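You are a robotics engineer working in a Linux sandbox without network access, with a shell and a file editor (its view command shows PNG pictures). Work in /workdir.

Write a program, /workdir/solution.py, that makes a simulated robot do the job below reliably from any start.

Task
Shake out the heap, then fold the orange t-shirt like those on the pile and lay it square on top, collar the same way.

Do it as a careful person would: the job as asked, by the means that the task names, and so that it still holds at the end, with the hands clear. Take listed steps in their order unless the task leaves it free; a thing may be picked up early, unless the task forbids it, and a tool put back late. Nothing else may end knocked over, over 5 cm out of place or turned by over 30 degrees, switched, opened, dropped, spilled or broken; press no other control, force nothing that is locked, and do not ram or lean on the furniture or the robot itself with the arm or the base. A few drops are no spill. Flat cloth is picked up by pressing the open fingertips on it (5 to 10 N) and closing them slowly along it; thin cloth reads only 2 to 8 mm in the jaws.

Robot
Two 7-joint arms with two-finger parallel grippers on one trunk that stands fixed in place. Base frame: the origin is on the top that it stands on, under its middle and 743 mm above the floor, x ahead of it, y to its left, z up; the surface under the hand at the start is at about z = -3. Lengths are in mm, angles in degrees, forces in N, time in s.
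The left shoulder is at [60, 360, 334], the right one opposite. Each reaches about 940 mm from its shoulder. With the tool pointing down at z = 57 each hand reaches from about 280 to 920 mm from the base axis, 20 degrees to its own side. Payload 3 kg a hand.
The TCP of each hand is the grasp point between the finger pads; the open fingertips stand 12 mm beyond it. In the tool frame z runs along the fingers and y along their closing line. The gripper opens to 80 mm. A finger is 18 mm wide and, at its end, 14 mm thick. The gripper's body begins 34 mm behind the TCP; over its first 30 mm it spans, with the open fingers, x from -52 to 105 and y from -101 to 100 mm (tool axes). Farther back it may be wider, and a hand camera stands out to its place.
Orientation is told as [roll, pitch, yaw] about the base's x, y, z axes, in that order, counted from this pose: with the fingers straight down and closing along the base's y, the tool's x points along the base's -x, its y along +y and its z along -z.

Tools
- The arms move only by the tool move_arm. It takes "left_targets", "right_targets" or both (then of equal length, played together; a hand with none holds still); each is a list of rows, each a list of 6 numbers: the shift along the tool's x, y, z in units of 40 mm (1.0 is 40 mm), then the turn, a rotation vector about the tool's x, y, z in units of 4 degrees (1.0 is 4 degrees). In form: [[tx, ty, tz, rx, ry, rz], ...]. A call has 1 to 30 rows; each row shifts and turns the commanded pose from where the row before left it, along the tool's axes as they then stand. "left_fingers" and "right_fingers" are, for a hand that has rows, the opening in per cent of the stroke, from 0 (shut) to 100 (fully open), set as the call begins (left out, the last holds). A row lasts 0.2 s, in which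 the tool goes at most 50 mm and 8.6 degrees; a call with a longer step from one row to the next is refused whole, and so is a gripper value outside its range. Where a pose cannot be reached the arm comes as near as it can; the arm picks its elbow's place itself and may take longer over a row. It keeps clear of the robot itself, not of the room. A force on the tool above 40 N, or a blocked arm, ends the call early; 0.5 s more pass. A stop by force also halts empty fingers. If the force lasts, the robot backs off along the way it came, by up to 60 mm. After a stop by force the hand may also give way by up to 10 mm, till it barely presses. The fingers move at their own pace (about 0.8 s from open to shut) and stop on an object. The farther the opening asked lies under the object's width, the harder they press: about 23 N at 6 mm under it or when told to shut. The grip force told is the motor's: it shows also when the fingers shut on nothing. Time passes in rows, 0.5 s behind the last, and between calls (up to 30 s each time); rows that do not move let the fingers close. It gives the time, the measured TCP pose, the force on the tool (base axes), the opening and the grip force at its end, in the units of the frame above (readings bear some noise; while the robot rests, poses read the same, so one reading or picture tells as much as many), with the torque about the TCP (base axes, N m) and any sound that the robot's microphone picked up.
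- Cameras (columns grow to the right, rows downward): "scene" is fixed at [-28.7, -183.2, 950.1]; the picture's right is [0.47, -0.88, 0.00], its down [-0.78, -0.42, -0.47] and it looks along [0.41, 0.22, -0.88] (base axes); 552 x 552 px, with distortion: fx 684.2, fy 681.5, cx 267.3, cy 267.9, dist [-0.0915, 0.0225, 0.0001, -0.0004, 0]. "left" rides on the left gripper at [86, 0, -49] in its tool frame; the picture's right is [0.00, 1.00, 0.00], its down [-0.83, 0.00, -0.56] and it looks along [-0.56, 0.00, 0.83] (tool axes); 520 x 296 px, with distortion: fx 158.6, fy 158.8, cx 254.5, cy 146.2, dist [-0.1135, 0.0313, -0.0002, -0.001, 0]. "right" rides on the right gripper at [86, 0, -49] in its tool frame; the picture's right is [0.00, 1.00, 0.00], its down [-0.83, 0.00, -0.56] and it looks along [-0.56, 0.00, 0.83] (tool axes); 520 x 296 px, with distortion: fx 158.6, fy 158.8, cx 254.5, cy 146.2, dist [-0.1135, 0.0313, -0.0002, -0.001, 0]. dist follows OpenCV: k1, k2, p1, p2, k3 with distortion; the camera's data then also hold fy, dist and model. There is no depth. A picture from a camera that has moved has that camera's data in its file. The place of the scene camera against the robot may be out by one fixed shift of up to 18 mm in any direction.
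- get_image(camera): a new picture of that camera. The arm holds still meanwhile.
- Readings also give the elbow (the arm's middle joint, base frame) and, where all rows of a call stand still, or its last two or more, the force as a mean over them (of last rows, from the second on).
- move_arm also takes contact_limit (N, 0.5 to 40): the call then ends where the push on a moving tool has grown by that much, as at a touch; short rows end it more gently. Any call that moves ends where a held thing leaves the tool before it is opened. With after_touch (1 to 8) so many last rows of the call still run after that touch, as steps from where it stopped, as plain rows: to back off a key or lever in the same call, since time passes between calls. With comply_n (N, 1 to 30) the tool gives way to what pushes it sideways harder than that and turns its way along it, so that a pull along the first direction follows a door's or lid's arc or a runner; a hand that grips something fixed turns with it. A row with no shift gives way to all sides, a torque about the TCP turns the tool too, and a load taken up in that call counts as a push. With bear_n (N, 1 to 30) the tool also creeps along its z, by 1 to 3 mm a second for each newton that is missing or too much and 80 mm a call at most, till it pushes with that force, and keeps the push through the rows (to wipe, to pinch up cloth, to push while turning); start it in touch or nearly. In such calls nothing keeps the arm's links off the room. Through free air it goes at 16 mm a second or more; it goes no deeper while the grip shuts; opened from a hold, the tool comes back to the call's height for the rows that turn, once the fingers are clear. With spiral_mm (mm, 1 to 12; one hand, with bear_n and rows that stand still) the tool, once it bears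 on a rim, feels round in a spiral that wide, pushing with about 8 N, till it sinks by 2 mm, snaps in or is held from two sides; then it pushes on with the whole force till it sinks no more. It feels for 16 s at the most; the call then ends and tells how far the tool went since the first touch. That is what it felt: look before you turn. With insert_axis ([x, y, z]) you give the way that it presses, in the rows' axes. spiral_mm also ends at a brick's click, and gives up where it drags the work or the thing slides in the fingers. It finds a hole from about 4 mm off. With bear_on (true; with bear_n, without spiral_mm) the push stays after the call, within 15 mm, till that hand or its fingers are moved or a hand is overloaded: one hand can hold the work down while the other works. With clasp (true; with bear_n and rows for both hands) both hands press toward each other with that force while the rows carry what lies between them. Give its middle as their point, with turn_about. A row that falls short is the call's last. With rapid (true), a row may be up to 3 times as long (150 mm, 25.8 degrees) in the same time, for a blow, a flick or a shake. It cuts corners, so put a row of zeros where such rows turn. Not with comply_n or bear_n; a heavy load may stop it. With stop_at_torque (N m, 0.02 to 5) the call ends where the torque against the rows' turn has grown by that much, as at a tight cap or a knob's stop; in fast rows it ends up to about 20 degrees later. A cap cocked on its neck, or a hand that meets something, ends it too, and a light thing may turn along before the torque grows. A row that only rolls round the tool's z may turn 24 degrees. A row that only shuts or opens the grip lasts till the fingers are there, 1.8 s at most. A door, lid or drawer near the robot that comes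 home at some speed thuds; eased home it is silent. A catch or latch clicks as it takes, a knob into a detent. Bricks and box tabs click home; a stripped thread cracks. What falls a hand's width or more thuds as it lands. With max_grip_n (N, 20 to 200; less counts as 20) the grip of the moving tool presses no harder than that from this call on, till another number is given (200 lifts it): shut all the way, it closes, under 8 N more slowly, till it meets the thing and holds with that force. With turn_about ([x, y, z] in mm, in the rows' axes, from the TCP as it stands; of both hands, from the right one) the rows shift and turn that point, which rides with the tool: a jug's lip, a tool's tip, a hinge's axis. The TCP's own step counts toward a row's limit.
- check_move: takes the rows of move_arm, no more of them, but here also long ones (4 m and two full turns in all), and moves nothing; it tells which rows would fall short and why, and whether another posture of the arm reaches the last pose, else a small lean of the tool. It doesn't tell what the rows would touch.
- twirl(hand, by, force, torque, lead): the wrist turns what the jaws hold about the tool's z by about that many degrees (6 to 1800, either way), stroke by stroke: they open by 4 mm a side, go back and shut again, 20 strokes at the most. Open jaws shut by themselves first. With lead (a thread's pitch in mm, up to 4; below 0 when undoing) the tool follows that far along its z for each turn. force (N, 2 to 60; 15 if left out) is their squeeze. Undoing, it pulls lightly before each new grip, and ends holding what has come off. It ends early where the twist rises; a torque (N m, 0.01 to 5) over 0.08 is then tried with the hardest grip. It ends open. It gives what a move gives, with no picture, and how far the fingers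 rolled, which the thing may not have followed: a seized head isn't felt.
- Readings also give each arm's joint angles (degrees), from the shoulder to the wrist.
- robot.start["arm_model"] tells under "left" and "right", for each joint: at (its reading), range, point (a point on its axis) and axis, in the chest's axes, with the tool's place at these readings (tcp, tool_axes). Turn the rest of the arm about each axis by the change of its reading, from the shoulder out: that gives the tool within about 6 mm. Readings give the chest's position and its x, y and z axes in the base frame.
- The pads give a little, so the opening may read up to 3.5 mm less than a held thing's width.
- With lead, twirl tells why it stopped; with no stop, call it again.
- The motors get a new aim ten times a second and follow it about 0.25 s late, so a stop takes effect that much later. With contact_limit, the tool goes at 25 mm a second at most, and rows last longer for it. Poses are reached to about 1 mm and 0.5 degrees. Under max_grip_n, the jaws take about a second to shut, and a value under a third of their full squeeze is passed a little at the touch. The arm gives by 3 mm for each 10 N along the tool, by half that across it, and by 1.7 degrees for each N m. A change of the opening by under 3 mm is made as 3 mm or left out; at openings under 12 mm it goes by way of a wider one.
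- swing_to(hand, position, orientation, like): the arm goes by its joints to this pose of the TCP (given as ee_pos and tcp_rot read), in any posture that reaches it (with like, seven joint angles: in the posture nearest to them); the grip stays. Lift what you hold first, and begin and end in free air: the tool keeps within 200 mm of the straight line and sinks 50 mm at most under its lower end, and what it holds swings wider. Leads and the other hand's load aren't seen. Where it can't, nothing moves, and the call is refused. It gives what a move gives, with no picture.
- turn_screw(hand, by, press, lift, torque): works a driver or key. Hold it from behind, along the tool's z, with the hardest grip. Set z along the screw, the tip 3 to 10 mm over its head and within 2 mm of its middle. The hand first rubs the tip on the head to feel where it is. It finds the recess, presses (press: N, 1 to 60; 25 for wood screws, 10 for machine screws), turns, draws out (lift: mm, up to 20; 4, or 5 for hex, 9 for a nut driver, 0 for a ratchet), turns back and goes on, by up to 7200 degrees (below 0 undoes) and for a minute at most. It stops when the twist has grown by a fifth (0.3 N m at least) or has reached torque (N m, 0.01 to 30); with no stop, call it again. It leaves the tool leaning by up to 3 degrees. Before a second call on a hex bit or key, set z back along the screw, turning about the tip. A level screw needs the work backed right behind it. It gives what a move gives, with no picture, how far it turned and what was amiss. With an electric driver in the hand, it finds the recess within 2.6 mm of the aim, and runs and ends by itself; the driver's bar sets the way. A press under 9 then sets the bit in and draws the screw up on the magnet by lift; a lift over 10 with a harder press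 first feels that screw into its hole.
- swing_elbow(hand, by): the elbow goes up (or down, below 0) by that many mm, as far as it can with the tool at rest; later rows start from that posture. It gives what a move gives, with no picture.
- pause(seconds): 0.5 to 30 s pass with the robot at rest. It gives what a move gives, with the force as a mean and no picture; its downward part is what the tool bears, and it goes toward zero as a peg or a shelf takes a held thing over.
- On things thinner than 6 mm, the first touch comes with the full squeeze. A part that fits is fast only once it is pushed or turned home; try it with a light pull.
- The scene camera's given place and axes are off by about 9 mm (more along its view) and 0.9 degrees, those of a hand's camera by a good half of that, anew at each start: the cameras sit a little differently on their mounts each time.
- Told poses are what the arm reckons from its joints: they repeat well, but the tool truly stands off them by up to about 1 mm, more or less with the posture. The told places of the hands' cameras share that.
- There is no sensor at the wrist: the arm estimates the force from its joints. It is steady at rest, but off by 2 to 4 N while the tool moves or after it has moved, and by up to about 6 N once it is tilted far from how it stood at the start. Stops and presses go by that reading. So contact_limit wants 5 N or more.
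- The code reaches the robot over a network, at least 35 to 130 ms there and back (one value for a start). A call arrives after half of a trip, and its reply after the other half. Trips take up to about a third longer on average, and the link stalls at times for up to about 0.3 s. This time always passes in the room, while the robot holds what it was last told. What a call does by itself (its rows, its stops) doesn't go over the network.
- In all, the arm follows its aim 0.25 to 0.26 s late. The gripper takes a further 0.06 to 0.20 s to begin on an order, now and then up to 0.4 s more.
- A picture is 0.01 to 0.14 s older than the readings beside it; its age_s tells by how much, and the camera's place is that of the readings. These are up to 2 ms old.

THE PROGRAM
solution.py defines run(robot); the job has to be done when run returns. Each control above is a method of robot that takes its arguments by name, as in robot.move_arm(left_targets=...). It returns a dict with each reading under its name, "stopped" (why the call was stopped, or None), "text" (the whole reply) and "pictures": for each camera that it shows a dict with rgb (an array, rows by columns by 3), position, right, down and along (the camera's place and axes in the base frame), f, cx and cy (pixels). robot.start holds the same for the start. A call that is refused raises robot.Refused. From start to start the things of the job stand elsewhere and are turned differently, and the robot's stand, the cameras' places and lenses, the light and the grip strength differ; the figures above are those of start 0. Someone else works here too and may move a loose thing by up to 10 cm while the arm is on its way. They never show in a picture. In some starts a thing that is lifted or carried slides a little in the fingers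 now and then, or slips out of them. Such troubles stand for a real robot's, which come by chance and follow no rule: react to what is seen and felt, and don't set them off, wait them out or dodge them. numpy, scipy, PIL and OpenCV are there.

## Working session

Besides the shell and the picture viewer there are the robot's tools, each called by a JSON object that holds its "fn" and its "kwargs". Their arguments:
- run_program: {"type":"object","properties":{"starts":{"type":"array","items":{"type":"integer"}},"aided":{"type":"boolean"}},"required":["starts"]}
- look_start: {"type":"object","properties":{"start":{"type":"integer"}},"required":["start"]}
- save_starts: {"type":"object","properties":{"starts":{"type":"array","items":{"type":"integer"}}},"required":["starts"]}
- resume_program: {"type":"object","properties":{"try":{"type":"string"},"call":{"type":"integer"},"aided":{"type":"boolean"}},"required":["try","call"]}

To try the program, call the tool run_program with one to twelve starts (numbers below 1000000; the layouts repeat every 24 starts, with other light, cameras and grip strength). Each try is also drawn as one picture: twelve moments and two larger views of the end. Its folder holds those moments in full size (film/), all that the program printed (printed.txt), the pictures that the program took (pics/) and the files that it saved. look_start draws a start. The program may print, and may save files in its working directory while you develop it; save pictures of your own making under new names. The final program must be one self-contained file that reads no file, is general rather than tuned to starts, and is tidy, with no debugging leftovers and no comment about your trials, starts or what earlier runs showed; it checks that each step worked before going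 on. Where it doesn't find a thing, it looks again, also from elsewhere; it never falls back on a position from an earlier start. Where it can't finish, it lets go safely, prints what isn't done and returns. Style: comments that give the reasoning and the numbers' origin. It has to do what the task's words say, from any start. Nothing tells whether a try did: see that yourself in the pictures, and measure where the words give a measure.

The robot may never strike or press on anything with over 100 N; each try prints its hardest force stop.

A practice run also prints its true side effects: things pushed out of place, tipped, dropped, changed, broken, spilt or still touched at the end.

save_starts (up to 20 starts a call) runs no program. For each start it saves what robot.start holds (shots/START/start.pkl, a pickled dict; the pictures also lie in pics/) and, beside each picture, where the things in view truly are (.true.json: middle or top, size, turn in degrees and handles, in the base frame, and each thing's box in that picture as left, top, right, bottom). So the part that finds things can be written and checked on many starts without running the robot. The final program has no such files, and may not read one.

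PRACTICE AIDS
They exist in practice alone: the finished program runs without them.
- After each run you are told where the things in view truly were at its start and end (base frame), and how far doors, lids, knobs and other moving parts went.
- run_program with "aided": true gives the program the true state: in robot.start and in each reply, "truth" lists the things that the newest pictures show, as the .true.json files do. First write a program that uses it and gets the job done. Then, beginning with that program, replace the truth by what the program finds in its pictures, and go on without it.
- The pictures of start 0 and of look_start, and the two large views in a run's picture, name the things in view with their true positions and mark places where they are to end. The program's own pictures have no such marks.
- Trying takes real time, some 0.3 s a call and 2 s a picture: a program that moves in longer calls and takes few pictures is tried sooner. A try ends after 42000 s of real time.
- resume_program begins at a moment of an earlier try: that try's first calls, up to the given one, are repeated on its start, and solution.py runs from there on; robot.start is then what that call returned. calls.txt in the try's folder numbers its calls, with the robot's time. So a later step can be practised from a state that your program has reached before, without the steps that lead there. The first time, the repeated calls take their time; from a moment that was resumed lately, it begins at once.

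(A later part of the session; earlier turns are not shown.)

View /workdir/view/a.jpg

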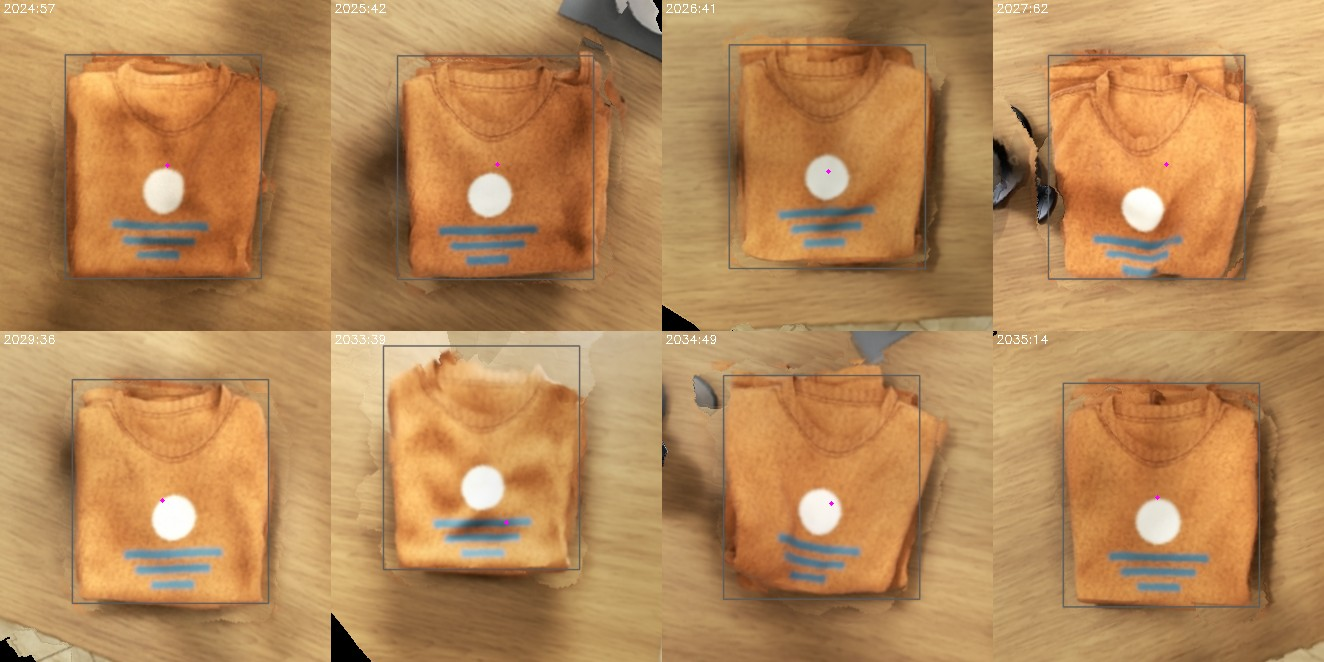

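```bash
cd /workdir && for s in 2028 2030 2031 2032; do ls -la --time-style=full-iso runs/051_start$s | head -8; done; for r in 051 050 048; do for d in runs/${r}_start*; do [ -f $d/calls.txt ] && echo $d $(stat -c '%y' $d/calls.txt | cut -c1-19) $(stat -c '%y' $(ls $d/pics/*.png | head -1) | cut -c12-19) $(tail -1 $d/calls.txt | cut -c1-30) $(ls $d/pics/*.png | wc -l); done; done
```

```text
total 212
drwxr-xr-x   4 agent agent   4096 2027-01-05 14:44:35.650188547 +0000 .
drwxr-xr-x 278 agent agent  12288 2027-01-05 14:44:36.762188600 +0000 ..
drwxr-xr-x   2 agent agent  65536 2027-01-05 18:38:47.766860326 +0000 .link
drwxr-xr-x   2 agent agent   4096 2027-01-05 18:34:28.406694503 +0000 pics
-rw-r--r--   1 agent agent    184 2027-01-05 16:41:23.163527788 +0000 printed.txt
-rw-r--r--   1 agent agent 120912 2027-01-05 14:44:35.221672626 +0000 solution.py
total 236
drwxr-xr-x   4 agent agent   4096 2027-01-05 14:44:07.570187204 +0000 .
drwxr-xr-x 278 agent agent  12288 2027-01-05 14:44:36.762188600 +0000 ..
drwxr-xr-x   2 agent agent  69632 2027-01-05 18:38:44.128636158 +0000 .link
drwxr-xr-x   2 agent agent  20480 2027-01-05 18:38:08.241572842 +0000 pics
-rw-r--r--   1 agent agent    161 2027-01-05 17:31:43.410667936 +0000 printed.txt
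-rw-r--r--   1 agent agent 120912 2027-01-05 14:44:07.175669825 +0000 solution.py
total 232
drwxr-xr-x   4 agent agent   4096 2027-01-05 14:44:34.006188468 +0000 .
drwxr-xr-x 278 agent agent  12288 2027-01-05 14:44:36.762188600 +0000 ..
drwxr-xr-x   2 agent agent  69632 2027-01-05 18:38:47.558333819 +0000 .link
drwxr-xr-x   2 agent agent  20480 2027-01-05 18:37:01.681563990 +0000 pics
-rw-r--r--   1 agent agent    399 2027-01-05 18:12:21.467744773 +0000 printed.txt
-rw-r--r--   1 agent agent 120912 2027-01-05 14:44:33.689375423 +0000 solution.py
total 232
drwxr-xr-x   4 agent agent   4096 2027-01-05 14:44:09.206187282 +0000 .
drwxr-xr-x 278 agent agent  12288 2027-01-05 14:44:36.762188600 +0000 ..
drwxr-xr-x   2 agent agent  69632 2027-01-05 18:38:44.823536873 +0000 .link
drwxr-xr-x   2 agent agent  20480 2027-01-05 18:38:27.315019594 +0000 pics
-rw-r--r--   1 agent agent    183 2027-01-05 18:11:24.506781768 +0000 printed.txt
-rw-r--r--   1 agent agent 120912 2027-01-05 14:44:08.814707107 +0000 solution.py
runs/051_start2024 1970-01-01 00:00:00 00:00:00 1013 1806.1 s move_arm 148
runs/051_start2025 1970-01-01 00:00:00 00:00:00 1058 1884.5 s move_arm 140
runs/051_start2026 1970-01-01 00:00:00 00:00:00 806 1349.5 s move_arm 149
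runs/051_start2027 1970-01-01 00:00:00 00:00:00 1218 2163.7 s move_arm 214
runs/051_start2029 1970-01-01 00:00:00 00:00:00 725 1120.5 s move_arm 134
runs/051_start2033 1970-01-01 00:00:00 00:00:00 716 1235.2 s move_arm 123
runs/051_start2034 1970-01-01 00:00:00 00:00:00 1017 1833.1 s move_arm 174
runs/051_start2035 1970-01-01 00:00:00 00:00:00 299 454.0 s move_arm 51
runs/050_start2012 1970-01-01 00:00:00 00:00:00 1729 2898.2 s move_arm 303
runs/050_start2013 1970-01-01 00:00:00 00:00:00 373 588.2 s move_arm 71
runs/050_start2014 1970-01-01 00:00:00 00:00:00 389 662.8 s move_arm 64
runs/050_start2015 1970-01-01 00:00:00 00:00:00 1421 2515.8 s move_arm 232
runs/050_start2016 1970-01-01 00:00:00 00:00:00 1246 2175.9 s move_arm 261
runs/050_start2017 1970-01-01 00:00:00 00:00:00 353 576.6 s move_arm 59
runs/050_start2018 1970-01-01 00:00:00 00:00:00 314 492.5 s move_arm 55
runs/050_start2019 1970-01-01 00:00:00 00:00:00 467 858.7 s move_arm 77
runs/050_start2020 1970-01-01 00:00:00 00:00:00 511 862.6 s move_arm 80
runs/050_start2021 1970-01-01 00:00:00 00:00:00 369 609.0 s move_arm 65
runs/050_start2022 1970-01-01 00:00:00 00:00:00 543 897.9 s move_arm 81
runs/050_start2023 1970-01-01 00:00:00 00:00:00 2427 4638.1 s move_arm 349
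runs/048_start2000 1970-01-01 00:00:00 00:00:00 698 1171.1 s move_arm 110
runs/048_start2001 1970-01-01 00:00:00 00:00:00 1109 1815.8 s move_arm 159
runs/048_start2002 1970-01-01 00:00:00 00:00:00 444 779.2 s move_arm 67
runs/048_start2003 1970-01-01 00:00:00 00:00:00 307 502.0 s move_arm 56
runs/048_start2004 1970-01-01 00:00:00 00:00:00 965 1800.2 s move_arm 132
runs/048_start2005 1970-01-01 00:00:00 00:00:00 545 862.9 s move_arm 104
runs/048_start2006 1970-01-01 00:00:00 00:00:00 908 1545.7 s move_arm 157
runs/048_start2007 1970-01-01 00:00:00 00:00:00 325 527.9 s move_arm 58
runs/048_start2008 1970-01-01 00:00:00 00:00:00 2799 4850.5 s move_arm 392
runs/048_start2009 1970-01-01 00:00:00 00:00:00 378 636.5 s move_arm 56
runs/048_start2010 1970-01-01 00:00:00 00:00:00 609 1013.4 s move_arm 110
runs/048_start2011 1970-01-01 00:00:00 00:00:00 324 500.7 s move_arm 55
```

```bash
cd /workdir && for s in 2028 2030 2031 2032; do echo "== $s"; cat runs/051_start$s/printed.txt; ls runs/051_start$s/pics/*.png | wc -l; ls -lt --time-style=full-iso runs/051_start$s/pics/*.png | head -3 | cut -c30-; done; for s in 2024 2025 2026 2027 2029 2033 2034 2035; do echo $s $(stat -c '%y %z' runs/051_start$s runs/051_start$s/printed.txt | cut -c12-19,47-55); done; ps aux | grep -c solution
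```

```text
== 2028
A shake went wrong: a hand fell short of its aim
A stroke went wrong: a hand fell short of its aim
A shake went wrong: a pinch caught no cloth
Beginning anew: a fold could not be made
65
83 1970-01-01 00:00:00.000000000 +0000 runs/051_start2028/pics/000_left.png
43 1970-01-01 00:00:00.000000000 +0000 runs/051_start2028/pics/000_right.png
09 1970-01-01 00:00:00.000000000 +0000 runs/051_start2028/pics/000_scene.png
== 2030
Beginning anew: the folded shirt has cloth sticking out
A shake went wrong: a hand fell short of its aim
Beginning anew: the folded shirt has cloth sticking out
213
90 1970-01-01 00:00:00.000000000 +0000 runs/051_start2030/pics/000_left.png
57 1970-01-01 00:00:00.000000000 +0000 runs/051_start2030/pics/000_right.png
85 1970-01-01 00:00:00.000000000 +0000 runs/051_start2030/pics/000_scene.png
== 2031
Beginning anew: the folded shirt doesn't show its collar in the middle
Taking the shirt off the pile went wrong: a hand fell short of its aim
Beginning anew: the folded shirt has cloth sticking out
Taking the shirt off the pile went wrong: a hand fell short of its aim
Beginning anew: the folded shirt is not of the pile's size
Taking the shirt off the pile went wrong: a hand fell short of its aim
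259
74 1970-01-01 00:00:00.000000000 +0000 runs/051_start2031/pics/000_left.png
31 1970-01-01 00:00:00.000000000 +0000 runs/051_start2031/pics/000_right.png
45 1970-01-01 00:00:00.000000000 +0000 runs/051_start2031/pics/000_scene.png
== 2032
Beginning anew: the folded shirt has cloth sticking out
Beginning anew: the folded shirt doesn't show its collar in the middle
Beginning anew: the folded shirt has cloth sticking out
184
22 1970-01-01 00:00:00.000000000 +0000 runs/051_start2032/pics/000_left.png
61 1970-01-01 00:00:00.000000000 +0000 runs/051_start2032/pics/000_right.png
46 1970-01-01 00:00:00.000000000 +0000 runs/051_start2032/pics/000_scene.png
2024 18:39:14 18:39:14 17:58:37 17:58:37
2025 18:39:14 18:39:14 17:56:20 17:56:20
2026 18:39:16 18:39:16 17:21:54 17:21:54
2027 18:39:16 18:39:16 18:11:09 18:11:09
2029 18:39:17 18:39:17 17:01:04 17:01:04
2033 18:39:17 18:39:17 17:10:02 17:10:02
2034 18:39:18 18:39:18 18:03:39 18:03:39
2035 18:39:18 18:39:18 15:36:26 15:36:26
1
```

```bash
cd /workdir && cat dev/t68.py; python3 - <<'E'
import pickle
L=pickle.load(open('/workdir/dev/lay2.pkl','rb'))
for k in range(24): print(k, [round(float(v)) for v in L[k][2]], round(float(L[k][3])))
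E
```

```text
# t68.py RUN start:a-b ... : a row of top-down maps for each range of looks
import sys; sys.path.insert(0,'/workdir/dev')
from show import *
from multiprocessing import Pool
size=int(os.environ.get('S',170)); C=int(os.environ.get('C',9))
def one(a):
    s,k=a; cache=f'/tmp/t68_{sys.argv[1]}_{s}_{k}.png'
    if not os.path.exists(cache):
        d=loadlook(f"runs/{sys.argv[1]}_start{s}/look{k:02d}.pkl"); V,P=d['V'],d['pile']
        try:
            if len(V)>3 and V[0].position[2]<400:
                c=find_packet(V,d['table'],d['z'],P,np.mean([v.position[:2] for v in V],0))[0]
                on=norm(c.middle-P.origin)<150
                g=Grid((0,0),190,380/340); F=Frame(c.middle,P.angle if on else 0); xy=F.to_base(g.xy); h=c.grid.sample(DBG['height'],xy)
                ms=[rgbmap(v,xy,h+DBG['bias']+d['z']) for v in V]; w=np.array([np.exp(-norm(xy-v.position[:2])/25)*np.isfinite(m[...,0]) for v,m in zip(V,ms)])[...,None]
            else:
                c=find_cloth(V,d['table'],d['z'],P); F=Frame(c.middle,0); g=Grid((0,0),350,700/340); xy=F.to_base(g.xy)
                ms=[rgbmap(v,xy,d['z']+8) for v in V]; w=np.array([np.exp(-norm(xy-v.position[:2])/25)*np.isfinite(m[...,0]) for v,m in zip(V,ms)])[...,None]
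            im=np.ascontiguousarray(np.uint8((np.nan_to_num(ms)*w).sum(0)/(w.sum(0)+1e-30))[...,::-1])
            cv2.polylines(im,[np.int32(g.index(F.to_local(P.to_base(box(-122,122,-107,107))))[:,::-1]*16)],True,(90,90,90),1,cv2.LINE_AA,4)
            im=im[::-1,::-1]
        except Exception as e: print(a,repr(e)); im=np.zeros((340,340,3),np.uint8)
        cv2.imwrite(cache,im)
    im=cv2.resize(cv2.imread(cache),(size,size),interpolation=cv2.INTER_AREA); cv2.putText(im,f'{s}:{k}',(3,12),0,.4,(0,0,0),1); return im
rows=[]
for a in sys.argv[2:]:
    s,r=a.split(':'); ks=[k for q in r.split(',') for k in range(int(q.split('-')[0]),int(q.split('-')[-1])+1)]
    rows+=[[(s,k) for k in ks[i:i+C]] for i in range(0,len(ks),C)]
ims=iter(Pool(2).map(one,sum(rows,[])))
cv2.imwrite('view/a.jpg',np.vstack([np.hstack([next(ims) for _ in r]+[np.zeros((size,size,3),np.uint8)]*(C-len(r))) for r in rows]),[1,88])
0 [526, -571] 33
1 [602, 194] 150
2 [454, 356] 210
3 [677, 173] 140
4 [592, 191] 108
5 [-211, -65] 322
6 [583, 147] 150
7 [435, -476] 67
8 [398, 250] 190
9 [338, 277] 206
10 [698, 130] 120
11 [-190, -75] 290
12 [582, 227] 146
13 [652, 106] 146
14 [-316, -53] 303
15 [-260, -53] 326
16 [-156, -139] 306
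17 [-201, -164] 322
18 [-196, -147] 329
19 [400, 371] 152
20 [380, 246] 170
21 [301, 408] 206
22 [-186, -156] 346
23 [332, -363] 38
```

```bash
cd /workdir && export OMP_NUM_THREADS=1 OPENBLAS_NUM_THREADS=1; for s in 2028 2030 2031 2032; do echo $s $(ls runs/051_start$s/pics/ | grep png | cut -d_ -f1 | sort -n | tail -1); done; ls runs/051_start2028/pics/ | grep png | cut -d_ -f1 | sort -n | tr '\n' ' '; echo
cat > dev/t70.py <<'E'
# the pile as the program found it at the start of a hook-free run
import sys,json; sys.path.insert(0,'/workdir/dev')
from show import *
from multiprocessing import Pool
def one(s):
    D=f'runs/051_start{s}'; pics=[]
    for f in sorted(glob.glob(D+'/pics/*.json'),key=lambda f:int(f.split('/')[-1].split('_')[0]))[:12]:
        n,h=f.split('/')[-1][:-5].split('_')
        if int(n)==0 or h not in HANDS: continue
        p=json.load(open(f)); p['rgb']=cv2.imread(f[:-4]+'png')[...,::-1].copy(); pics.append((int(n),h,p))
    cams={h:HandCamera([p for _,k,p in pics[:6] if k==h]) for h in HANDS}
    V=[View(p,cams[h]) for _,h,p in pics]; table=find_table(V[:6]); pile=find_pile(V[:6],table,0.); pile=find_print(V[6:7],PILE_HEIGHT,pile)
    return s,(round(pile.origin[0]),round(pile.origin[1]),26,round(pile.angle-90))
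print('PILES.update(%r)'%dict(Pool(2).map(one,[2028,2030,2031,2032])))
E
python3 dev/t70.py | tee -a dev/piles.py; python3 dev/relook.py 051 2028 2030 2031 2032
cat > dev/t71.py <<'E'
import sys; sys.path.insert(0,'/workdir/dev')
from show import *
from multiprocessing import Pool
np.set_printoptions(precision=0,suppress=True,linewidth=200)
def one(s):
    out=[]
    for f in sorted(glob.glob(f"runs/{sys.argv[1]}_start{s}/look*.pkl"),key=lambda f:int(f.split("look")[-1][:-4])):
        raw=pickle.load(open(f,'rb'))
        if raw['kind']!='scan' or len(raw['views'])<4: continue
        d=loadlook(f); V,P=d['V'],d['pile']; k=f.split('look')[-1][:-4]
        try:
            c=find_packet(V,d['table'],d['z'],P,V[0].position[:2])[0]
            on=norm(c.middle-P.origin)<100
            if not on: continue
            fr=find_print(V,d['z']+np.median(c.height[c.mask]),Frame(c.middle,P.angle),40); p=packet_frame(c,(fr or P).angle)
            x=faults(c,p,fr,PILE_HEIGHT)
            out.append(f"{s}:{k} call {raw['call']} t {raw['t']} size {np.ptp(p.to_local(c.edge),axis=0)} corner {misplacement(p,P):.0f} excess {np.array(list(x.values()))}")
        except Exception as e: out.append(f'{s}:{k} {e!r}'[:60])
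    return '\n'.join(out)
print('\n'.join(Pool(2).map(one,[int(s) for s in sys.argv[2:]])))
E
timeout 300 python3 dev/t71.py 051 2025 2026 2027 2029 2034 2030 2031 2032
```

```text
2028 1087
2030 1424
2031 1496
2032 1376
000 000 000 004 005 010 011 016 017 022 027 028 051 052 087 088 120 121 125 126 139 140 156 157 180 181 194 195 199 200 260 261 297 298 333 334 374 375 491 492 602 604 606 608 610 613 615 617 619 623 624 635 636 640 641 643 644 750 751 865 866 969 970 1086 1087 
PILES.update({2028: (582, 227, 26, 56), 2030: (-317, -57, 26, 213), 2031: (-260, -55, 26, 236), 2032: (-225, -213, 26, 215)})
2025:20 call 672 t 1189.1 size [237. 257.] corner 18 excess [ 19.  -2. -10.  -8.  -4.]
2025:21 call 694 t 1244.8 size [234. 257.] corner 16 excess [ 19.  -2. -10.  -7.  -5.]
2025:22 TypeError("'NoneType' object is not subscriptable")
2025:23 TypeError("'NoneType' object is not subscriptable")
2025:42 call 1161 t None size [241. 226.] corner 11 excess [-12.  -9. -12.  -8. -11.]
2026:21 call 445 t 728.7 size [242. 211.] corner 14 excess [-19. -10. -16.  -8.  -9.]
2026:22 call 466 t 749.1 size [249. 209.] corner 17 excess [-17.  -8. -16.  -8.  -5.]
2026:23 call 477 t 769.6 size [244. 209.] corner 12 excess [-17.  -7. -14.  -8.  -7.]
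2026:24 TypeError("'NoneType' object is not subscriptable")
2026:39 call 823 t None size [237. 207.] corner 32 excess [-15.  -9. -12.  -8. -21.]
2026:41 call 858 t None size [246. 205.] corner 8 excess [-13. -10. -12.  -8. -15.]
2027:24 TypeError("'NoneType' object is not subscriptable")
2027:44 call 860 t 1549.5 size [247. 245.] corner 39 excess [ 7.  3. -4. -6. 10.]
2027:45 call 885 t 1574.5 size [243. 249.] corner 16 excess [11.  0. -6. -2.  2.]
2027:46 call 917 t 1630.8 size [242. 254.] corner 14 excess [16.  3. -8. -5. 19.]
2027:47 call 934 t 1668.3 size [243. 256.] corner 14 excess [18.  3. -6. -4. 19.]
2027:48 TypeError("'NoneType' object is not subscriptable")
2027:61 call 1248 t None size [234. 219.] corner 66 excess [-13.  -4. -14.  -8. -20.]
2027:62 call 1274 t None size [238. 226.] corner 8 excess [-12.  -6. -12.  -8.  -2.]
2029:19 call 432 t 676.9 size [236. 234.] corner 4 excess [ -4.  -3. -14.  -8. -10.]
2029:21 call 454 t 700.7 size [241. 233.] corner 5 excess [ -5.  -4. -12.  -8.  -9.]
2029:22 TypeError("'NoneType' object is not subscriptable")
2029:36 call 767 t None size [237. 213.] corner 5 excess [-16.  -6. -10.  -8. -25.]
2034:18 call 406 t 710.4 size [243. 210.] corner 47 excess [-18.  -0.  -2.  -8. -20.]
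2034:19 call 432 t 754.4 size [250. 218.] corner 25 excess [-17.  -0.  -4.  -8.  -4.]
2034:20 call 460 t 797.0 size [256. 217.] corner 11 excess [-11.   4.  -8.  -8.   3.]
2034:21 call 494 t 851.6 size [264. 230.] corner 10 excess [-3.  5. -8. -8. 16.]
2034:22 call 514 t 874.0 size [267. 218.] corner 11 excess [ 0. -3. -8. -8. 17.]
2034:23 TypeError("'NoneType' object is not subscriptable")
2034:48 call 1054 t None size [247. 248.] corner 48 excess [10. 15.  4. -6.  7.]
2034:49 call 1079 t None size [252. 229.] corner 24 excess [-9. -5. -2. -8. -4.]



multiprocessing.pool.RemoteTraceback: 
"""
Traceback (most recent call last):
  File "/workdir/dev/relook.py", line 20, in one
    times={int(l.split()[0]):float(l.split()[1]) for l in open(D+'/calls.txt') if l.split()[0].isdigit()}
                                                          ~~~~^^^^^^^^^^^^^^^^
FileNotFoundError: [Errno 2] No such file or directory: 'runs/051_start2028/calls.txt'
"""

The above exception was the direct cause of the following exception:

Traceback (most recent call last):
  File "/workdir/dev/relook.py", line 28, in <module>
    print('\n'.join(Pool(2).map(one,[int(s) for s in sys.argv[2:]])))
                    ~~~~~~~~~~~^^^^^^^^^^^^^^^^^^^^^^^^^^^^^^^^^^^^
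FileNotFoundError: [Errno 2] No such file or directory: 'runs/051_start2028/calls.txt'
```

```bash
cd /workdir && export OMP_NUM_THREADS=1 OPENBLAS_NUM_THREADS=1; sed -i "s|for l in open(D+'/calls.txt') if l.split()\[0\].isdigit()}|for l in (open(D+'/calls.txt') if os.path.exists(D+'/calls.txt') else []) if l.split()[0].isdigit()}|" dev/relook.py; python3 dev/relook.py 051 2028 2030 2031 2032;  timeout 300 python3 dev/t71.py 051 2030 2031 2032; S=190 C=8 python3 dev/t68.py 051 2028:1-24
```

```text
2028 olllllllllllllllssllllllll
2030 ollllllllllllllssoosssssssslllllllllllllsoosssssslllllllllllllll
2031 olllllllllllssoosssssssssllllllllllllllsoossssssssllllllllllsoosssslllllllll
2032 olllllllllssoosssllllllllllllssoossssllllllllllsoossssllllllll
2030:18 call 416 t None size [240. 226.] corner 142 excess [-12.   2.   8.  -4. -14.]
2030:19 call 442 t None size [247. 221.] corner 25 excess [-17.  -7.  -6.  -7. -13.]
2030:20 call 479 t None size [249. 229.] corner 5 excess [ -9.  -3. -14.  -8. -17.]
2030:21 call 515 t None size [245. 231.] corner 4 excess [ -7.   2. -14.  -8. -13.]
2030:22 call 526 t None size [249. 227.] corner 2 excess [-11.  -4. -16.  -8.  -9.]
2030:23 call 537 t None size [246. 227.] corner 3 excess [-11.  -2. -14.  -8. -13.]
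2030:24 TypeError("'NoneType' object is not subscriptable")
2030:39 call 939 t None size [236. 211.] corner 154 excess [-15.  -2.   6.  -3. -16.]
2030:40 call 971 t None size [243. 216.] corner 13 excess [-22.  -7.   0.  -5. -21.]
2030:41 call 1007 t None size [243. 220.] corner 11 excess [-18.  -0.   0.  -7.  -4.]
2030:42 call 1028 t None size [243. 221.] corner 12 excess [-17.   1.   0.  -7.  -2.]
2030:44 TypeError("'NoneType' object is not subscriptable")
2031:14 call 339 t None size [245. 241.] corner 125 excess [  3.   4. -12.  -8. -16.]
2031:17 call 367 t None size [256. 236.] corner 9 excess [ -2.   0. -14.  -7.   1.]
2031:18 call 403 t None size [255. 241.] corner 10 excess [  3.  -2. -14.  -8.   6.]
2031:19 call 424 t None size [256. 243.] corner 10 excess [  5.  -1. -14.  -8.   7.]
2031:21 TypeError("'NoneType' object is not subscriptable")
2031:39 call 818 t None size [246. 237.] corner 16 excess [ -1.   1. -10.  -4. -11.]
2031:40 call 854 t None size [250. 237.] corner 6 excess [ -1.  -1. -12.  -6. -11.]
2031:41 call 891 t None size [252. 236.] corner 15 excess [ -2.   5. -14.  -6.  -9.]
2031:42 call 912 t None size [255. 237.] corner 14 excess [ -1.   3. -16.  -7.  -7.]
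2031:44 TypeError("'NoneType' object is not subscriptable")
2031:58 call 1264 t None size [249. 257.] corner 11 excess [ 19.   5. -12.  -5. -11.]
2031:59 call 1285 t None size [253. 257.] corner 9 excess [ 19.   5. -12.  -4. -10.]
2031:60 TypeError("'NoneType' object is not subscriptable")
2032:12 call 364 t None size [235. 226.] corner 4 excess [-12.  11.   4.   4. -15.]
2032:13 call 380 t None size [233. 224.] corner 5 excess [-12.  10.  -2.   3. -14.]
2032:14 TypeError("'NoneType' object is not subscriptable")
2032:29 call 774 t None size [245. 214.] corner 25 excess [-22.   9.  -2.  12.  12.]
2032:30 call 804 t None size [256. 216.] corner 18 excess [-11.   6.   2.   6.  20.]
2032:31 call 819 t None size [255. 216.] corner 19 excess [-12.   4.   2.   7.  20.]
2032:32 TypeError("'NoneType' object is not subscriptable")
2032:44 call 1186 t None size [242. 251.] corner 22 excess [ 13.  19.   6.  -5. -26.]
2032:45 call 1201 t None size [244. 253.] corner 22 excess [ 15.   9.   8.  -5. -24.]
2032:47 TypeError("'NoneType' object is not subscriptable")
('2028', 16) TypeError("'NoneType' object is not subscriptable")
```

View /workdir/view/a.jpg

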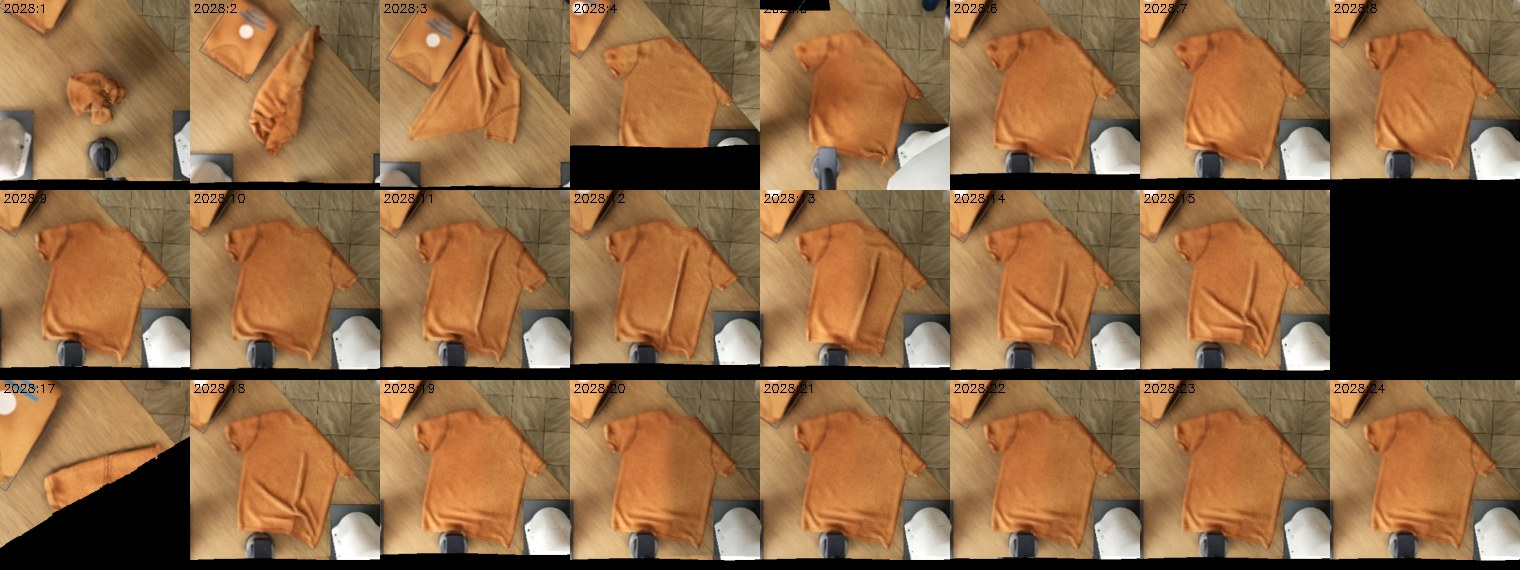

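```bash
cd /workdir && sed -n '/    def attempt/,/    def stretch/p' solution.py; sed -n '/^class Room/,/^def plans_by_tip/p' solution.py | head -330
```

```text
    def attempt(self, step):
        """If a step goes wrong, let go; the next look shows what has come of it."""
        try:
            yield
        except Trouble as trouble:
            print(f"{step} went wrong: {trouble}")
            self.let_go()

    def stroke(self, ways, opening):
        """Press on the cloth and draw it along under the fingertips."""
        self.press(ways, opening, 26)
        # The arm is springy: 0.7 mm below the touch, it presses with 2 N more.
        pressing = {hand: raised(way, self.arms.pose(hand)[2] - way[0, 2] - 0.7) for hand, way in ways.items()}
        self.arms.follow(pressing, GENTLE)
        self.arms.rise(ways, 150)

    def slide(self, frame, shape, press, later, lead=None):
        """Slide the cloth to where there is room; gives its new frame."""
        if not (ways := self.get_ready(slide_plans(self.room, frame, shape.outline, press, later, lead))):
            return frame
        self.stroke(ways, STROKE)
        start, end = (Frame(at[:2], at[3]) for at in next(iter(ways.values()))[[0, -1]])
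        return end.moved(*start.offset_of(frame))

    def presses(self, cloth, frame, spots):
        """A hold near two spots at which both wide open fingers stand on the cloth."""
        return pinch_at(*(frame.to_local(self.room.grip(cloth, at, 56)) for at in frame.to_base(spots)))

    # -------- shaking out

    def stretch(self, ways):
class Room:
    """Where on the table cloth can lie and be pinched."""

    def __init__(self, table, pile):
        grid = self.grid = Grid(table.origin, 790, 8)
        on_table = depth_in_box(table.to_local(grid.xy), TABLE_SIZE)
        from_robot = -grid.depth_in(grid.fill(*ROBOT_FEET))
        from_things = np.minimum(from_robot, -grid.depth_in(grid.fill(pile.to_base(PILE_OUTLINE))))
        self.pile, self.before_pile = pile, pile.moved((PILE_SIZE[0] + 55, 0))
        self.on_table, self.from_robot = on_table, from_robot
        # Much more than the overhang allowed would pull the shirt off the table.
        from_brink = np.minimum(AMPLE * (1 + on_table / OVERHANG), 3 * (on_table + OVERHANG + AMPLE))
        # The open shirt stays before the mast: it doesn't fit between that and an arm's foot.
        self.for_cloth = np.float32(np.min([from_brink, 1.5 * from_things, grid.xy[..., 0] + 20], 0))
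        self.for_release = 2 * np.minimum(on_table + AMPLE, from_things - 5)
        self.for_packet = np.minimum(on_table + OVERHANG / 2, from_robot)
        # No lean of the hand makes room for a fingertip, so that counts double.
        self.for_finger = 2 * np.min([on_table - 6, from_things - 18, -grid.depth_in(grid.fill(*FOOT_PLATES)) - 10], 0)

    def fingers(self, poses):
        return self.grid.sample(self.for_finger, abreast(poses[..., :2], poses[..., 3], FINGER_SPAN)).min(-1)

    def grip(self, cloth, point, depth):
        """The place nearest to a point that lies so deep in the cloth, with room to pinch."""
        places = cloth.grid.xy[cloth.depth >= min(depth, cloth.depth.max())]
        cramped = np.maximum(0.8 * FINGER_SPAN - self.grid.sample(self.for_finger, places), 0)
        return places[(norm(places - point) + cramped).argmin()]

    def floor(self, xy):
        return PILE_HEIGHT * (depth_in_box(self.pile.to_local(xy), PILE_SIZE) > -15)

    def over_pile(self, poses):
        """How far a hand's body keeps from the pile. Heights are better known, so they count more."""
        corners = underside(poses)
        beside = -depth_in_box(self.pile.to_local(corners[..., :2]), PILE_SIZE) - 30
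        top = PILE_HEIGHT + np.interp(poses[..., 2:3], (25, 60), (2, PACKET_THICKNESS))
        return np.maximum(beside, 4 * (corners[..., 2] - top)).min(-1)

    def keeps_off(self, way):
        """Whether the hand stays off the pile, and its fingertips off any edge."""
        return self.over_pile(way).min() > -12 and (way[0, 2] > PILE_HEIGHT or self.fingers(way[0]) > BARRED)

    def margin(self, ways):
        """The least room that the arms have along their ways."""
        *own, between = clearances(ways)      # the hands can still lean away from each other
        # A hand that pinches at a steep slant twists the cloth as it straightens up.
        upright = [45 - 1.6 * way[..., 4] + np.maximum(way[..., 2] - 20, 0) for way in ways.values()]
        return least([*own, np.maximum(between, between / 2), *map(self.over_pile, ways.values()), *upright])

    def roomier(self, hand, way, may_turn):
        """A hand's way with its camera on the side on which it has more room."""
        options = leaned(hand, unwound(hand, np.array([way, turned_round(way)])))
        room = least(own_clearances(*arm_shape(hand, options)) + [self.over_pile(options)])
        turn = may_turn & (np.minimum(room[1], AMPLE) > room[0] + 5)
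        return np.where(turn[..., None, None], options[1], options[0])

    def manned(self, holds):
        """The ways for each choice of hands that could go through a series of holds.

        Holds whose two points coincide are for one hand. Hands that are close together have no
        room for a camera between them.
        """
        span = norm(holds[..., 0, :2] - holds[..., 1, :2]).min(-1)
        crews = (HANDS, HANDS[::-1]) if span.any() else (HANDS[:1], HANDS[1:])
        return [{hand: self.roomier(hand, holds[..., side, :], (span == 0) | (span > 290))
                 for side, hand in enumerate(crew)} for crew in crews]

    def lying(self, outline, places):
        return self.grid.sample(self.for_cloth, in_places(probes_of(outline), places)).min(-1)

    def reaching(self, holds, places):
        return np.max([self.margin(ways) for ways in self.manned(in_places(holds, places))], axis=0)

    def holding(self, holds, places):
        """The merit of places for holds that begin with a pinch and end over the table."""
        first, last = in_places(holds[0], places), in_places(holds[-1], places)
        ends = np.minimum(self.fingers(first), self.grid.sample(self.for_release, last[..., :2]))
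        return np.minimum(ends.min(-1), self.reaching(holds, places))

    def folding(self, holds, places):
        """The same for a fold, whose pinches can't be set elsewhere: it falls steeply as they get barred."""
        fingers = self.fingers(in_places(holds[0], places)).min(-1)
        return np.minimum(self.holding(holds[::2], places), 4 * (fingers - BARRED) - 40)

    def laying(self, length, width, places):
        """The merit of places for hands that come down to them, a width apart, with cloth of a length."""
        behind = np.linspace(0, length + DRAG, 6)
        return self.reaching(hold(abreast(np.outer(behind, (-1, 0)), 0, width), 23 + 0.9 * behind, 0 * behind), places)

    def places(self, outline, later):
        """The best places to lay an outline in; later(places) rates what is to be done there."""
        grid, angles, rooms = self.grid, np.arange(0, 360, 10), []
        for angle in angles:
            cells = np.int32(np.round(Frame((0, 0), angle).to_base(probes_of(outline)) / grid.cell))
            kernel = np.zeros((2 * abs(cells).max() + 1,) * 2, np.uint8)
            kernel[tuple(cells.T + abs(cells).max())] = 1
            rooms.append(cv2.erode(self.for_cloth, kernel, borderValue=-999))
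        turn, row, column = np.nonzero(rooms > np.minimum(np.max(rooms) - 50, 0))
        roomy = np.random.default_rng(0).permutation(np.column_stack([grid.xy[row, column], angles[turn]]))

        def rate(places):
            merits = np.minimum([self.lying(outline, places), later(places)], AMPLE)
            return 0.8 * merits.min(0) + 0.2 * merits.max(0)

        return best_places(rate, roomy[:1500])


def descend(misses, start, lowest, highest):
    """Least squares by damped Newton steps, for a function that rates many trials at once."""
    best, units, stalls = start[None], np.eye(len(start)), 0
    for _ in range(40):
        # Where two clearances are equally tight, only a wide probe shows the way between them.
        here, probe = misses(best)[0], (0.3, 2, 7)[stalls]
        behind = misses(best - probe * units) if stalls else here
        slopes = (misses(best + probe * units) - behind) / (2 * probe if stalls else probe)
        slopes[(np.clip(best - slopes @ here, lowest, highest) == best)[0]] = 0
        steps = [np.linalg.solve(slopes @ slopes.T + damping * units, slopes @ here)
                 for damping in np.logspace(-4, 1, 11)]
        trials = np.clip(best - steps, lowest, highest)
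        costs = norm(misses(trials))
        if costs.min() < norm(here) - 0.05:
            best, stalls = trials[[costs.argmin()]], 0
        elif (stalls := stalls + 1) > 2 or norm(here) < 4:
            break
    return best


def eased(room, course, numbers=(), wanted=AMPLE / 2):
    """A scored plan whose hands lean and turn a little, so that the arms have the room wanted.

    course(numbers) gives the ways and the costs of those numbers; each number is given as
    (first guess, lowest, highest).
    """
    guess, lowest, highest = np.reshape(numbers, (-1, 3)).T
    course = functools.lru_cache(course)
    first, _ = course(tuple(guess))
    plain = np.array(list(first.values()))
    # An arm that reaches past the mast to the other side has to stay before it, and leans that way.
    passing = [hand for hand, way in first.items() if way[0, 0] > 0 > SIDE[hand] * room.pile.origin[1]]
    leant = [through_gap(hand, way) if hand in passing else leaned(hand, way) for hand, way in first.items()]
    leans = (leant - plain)[..., 3:]
    # Where the hand presses, both fingertips have to be down and to close the right way.
    presses = plain[..., 2] - room.floor(plain[..., :2]) < ON_TABLE + 7
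    prices = np.where(presses[..., None], (1 / 4, 1 / 10, 0), (1 / 12, 1 / 16, 1 / 16))
    leans[prices == 0] = 0

    def leaning(trials):
        ways, costs = zip(*(course(tuple(trial[:len(guess)])) for trial in trials))
        ways = np.array([list(each.values()) for each in ways])
        tilts = trials[:, len(guess):].reshape(-1, *leans.shape)
        ways[..., 3:] += tilts
        return dict(zip(first, np.swapaxes(ways, 0, 1))), [np.array(costs), tilts * prices, np.diff(tilts, axis=2) / 16]

    def shortfalls(trials):
        ways, costs = leaning(trials)
        ways = divided(ways, 1 + norm(np.diff(plain[0, :, :4], axis=0)) / 60)
        rooms = [clearance - wanted for clearance in clearances(ways)]
        for hand, way in ways.items():
            rooms += [room.over_pile(way), 4 * (underside(way)[..., 2].min(-1) - PACKET_THICKNESS)]
            if hand in passing:
                rooms.append(8 * (SIDE[hand] * bearing(hand, elbow_and_wrist(hand, way)[1]) + 100))
        costs += [np.minimum(left, 0) / 2 for left in np.broadcast_arrays(*rooms)]
        return np.hstack([cost.reshape(len(cost), -1) for cost in costs])

    best = descend(shortfalls, np.append(guess, leans), np.append(lowest, np.where(prices, -80, 0)),
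                   np.append(highest, np.where(prices, 80, 0)))
    return -norm(shortfalls(best))[0], part(leaning(best)[0], 0)


# ---------------------------------------------------------------- plans for shaking out

DRAG = 40                         # hanging cloth is dragged so far as it is laid, to draw it out
HANGING = 6                       # the pose of a lay's way at which the cloth hangs free
NEARLY_FLAT = 0.8 * FLAT.area     # no more than a sleeve or a corner is then folded over
DIAGONAL = 545                    # from a grip at a cuff to the hem's far corner


def lay_plans(room, points, angle, middle, length, width, places, merits, lead=0):
    """Scored ways that take the cloth up at one or two points, let it hang and lay it down.

    A place is where the hands let go, a width apart, and the heading on which they get there.
    The left point leads: it hangs so much higher and is laid so much farther; the right one lags.
    """
    start = points.mean(0)
    hang = places[:, :2] - (length + DRAG) * heading(places[:, 2])
    # It is first peeled up toward its own middle, so that it isn't dragged over anything.
    carried = np.array([0, 0, 0, 0.25, 0.5, 0.75, 1, 1, 1, 1, 1, 1, 1])
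    laid = np.array([0, 0.5, 0.85, 1, 1 + STEP_OFF / (length + DRAG)])
    xy = (start + middle) / 2 + carried[:, None] * (hang - (start + middle) / 2)[:, None]
    xy[:, :2] = start
    xy[:, -5:] += laid[:, None] * (places[:, :2] - hang)[:, None]
    top = length + PILE_HEIGHT + 25
    z = [ON_TABLE, 55, *top * np.array([0.55, 0.8, 0.95, 1, 1, 1]), *np.interp(laid, (0, 1), (length + 15, 23))]
    spans = np.where(np.arange(len(z)) <= HANGING, norm(points[0] - points[-1]), width)
    plans, checked = [], [*range(2, len(z)), 8.3, 8.7, 9.5]       # also within the long legs of laying
    for turn in ((places[:, 2] - angle) % 360 - extra for extra in (0, 360)):
        angles = angle + carried * turn[:, None]
        holds = hold(abreast(xy, angles, spans), z, angles)
        holds[:, 3:-2, :, 2] += lead * MIRROR
        holds[:, -2:, :, :2] += lead * MIRROR[:, None] * heading(angles[:, -2:, None])
        for ways in room.manned(holds):
            at_pinch = min(room.margin(part(ways, np.s_[0, :1])), *room.fingers(holds[0, 0]))
            if at_pinch > -30:
                reach = room.margin({hand: along_way(way, checked) for hand, way in ways.items()})
                # The tighter of the place and the way counts; the other only if it lacks room too.
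                scores = np.minimum(merits, reach + 5) + np.minimum(np.maximum(merits, reach), 0)
                scores += min(at_pinch, 10) - abs(turn) / 20
                plans += [(scores[k], part(ways, k)) for k in best_by_heading(places, scores, 15, 1) if reach[k] > -50]
    return plans


def plans_by_tip(room, cloth, tips):
```

```bash
cd /workdir && export OMP_NUM_THREADS=1 OPENBLAS_NUM_THREADS=1; S=190 C=8 python3 dev/t68.py 051 2030:15,18-23 2030:37,39-42 2031:12,14,17-19,39,40,42 2031:56,58,59 2032:10,12,13,27,29,30,42,44
```

```text
(no output)
```

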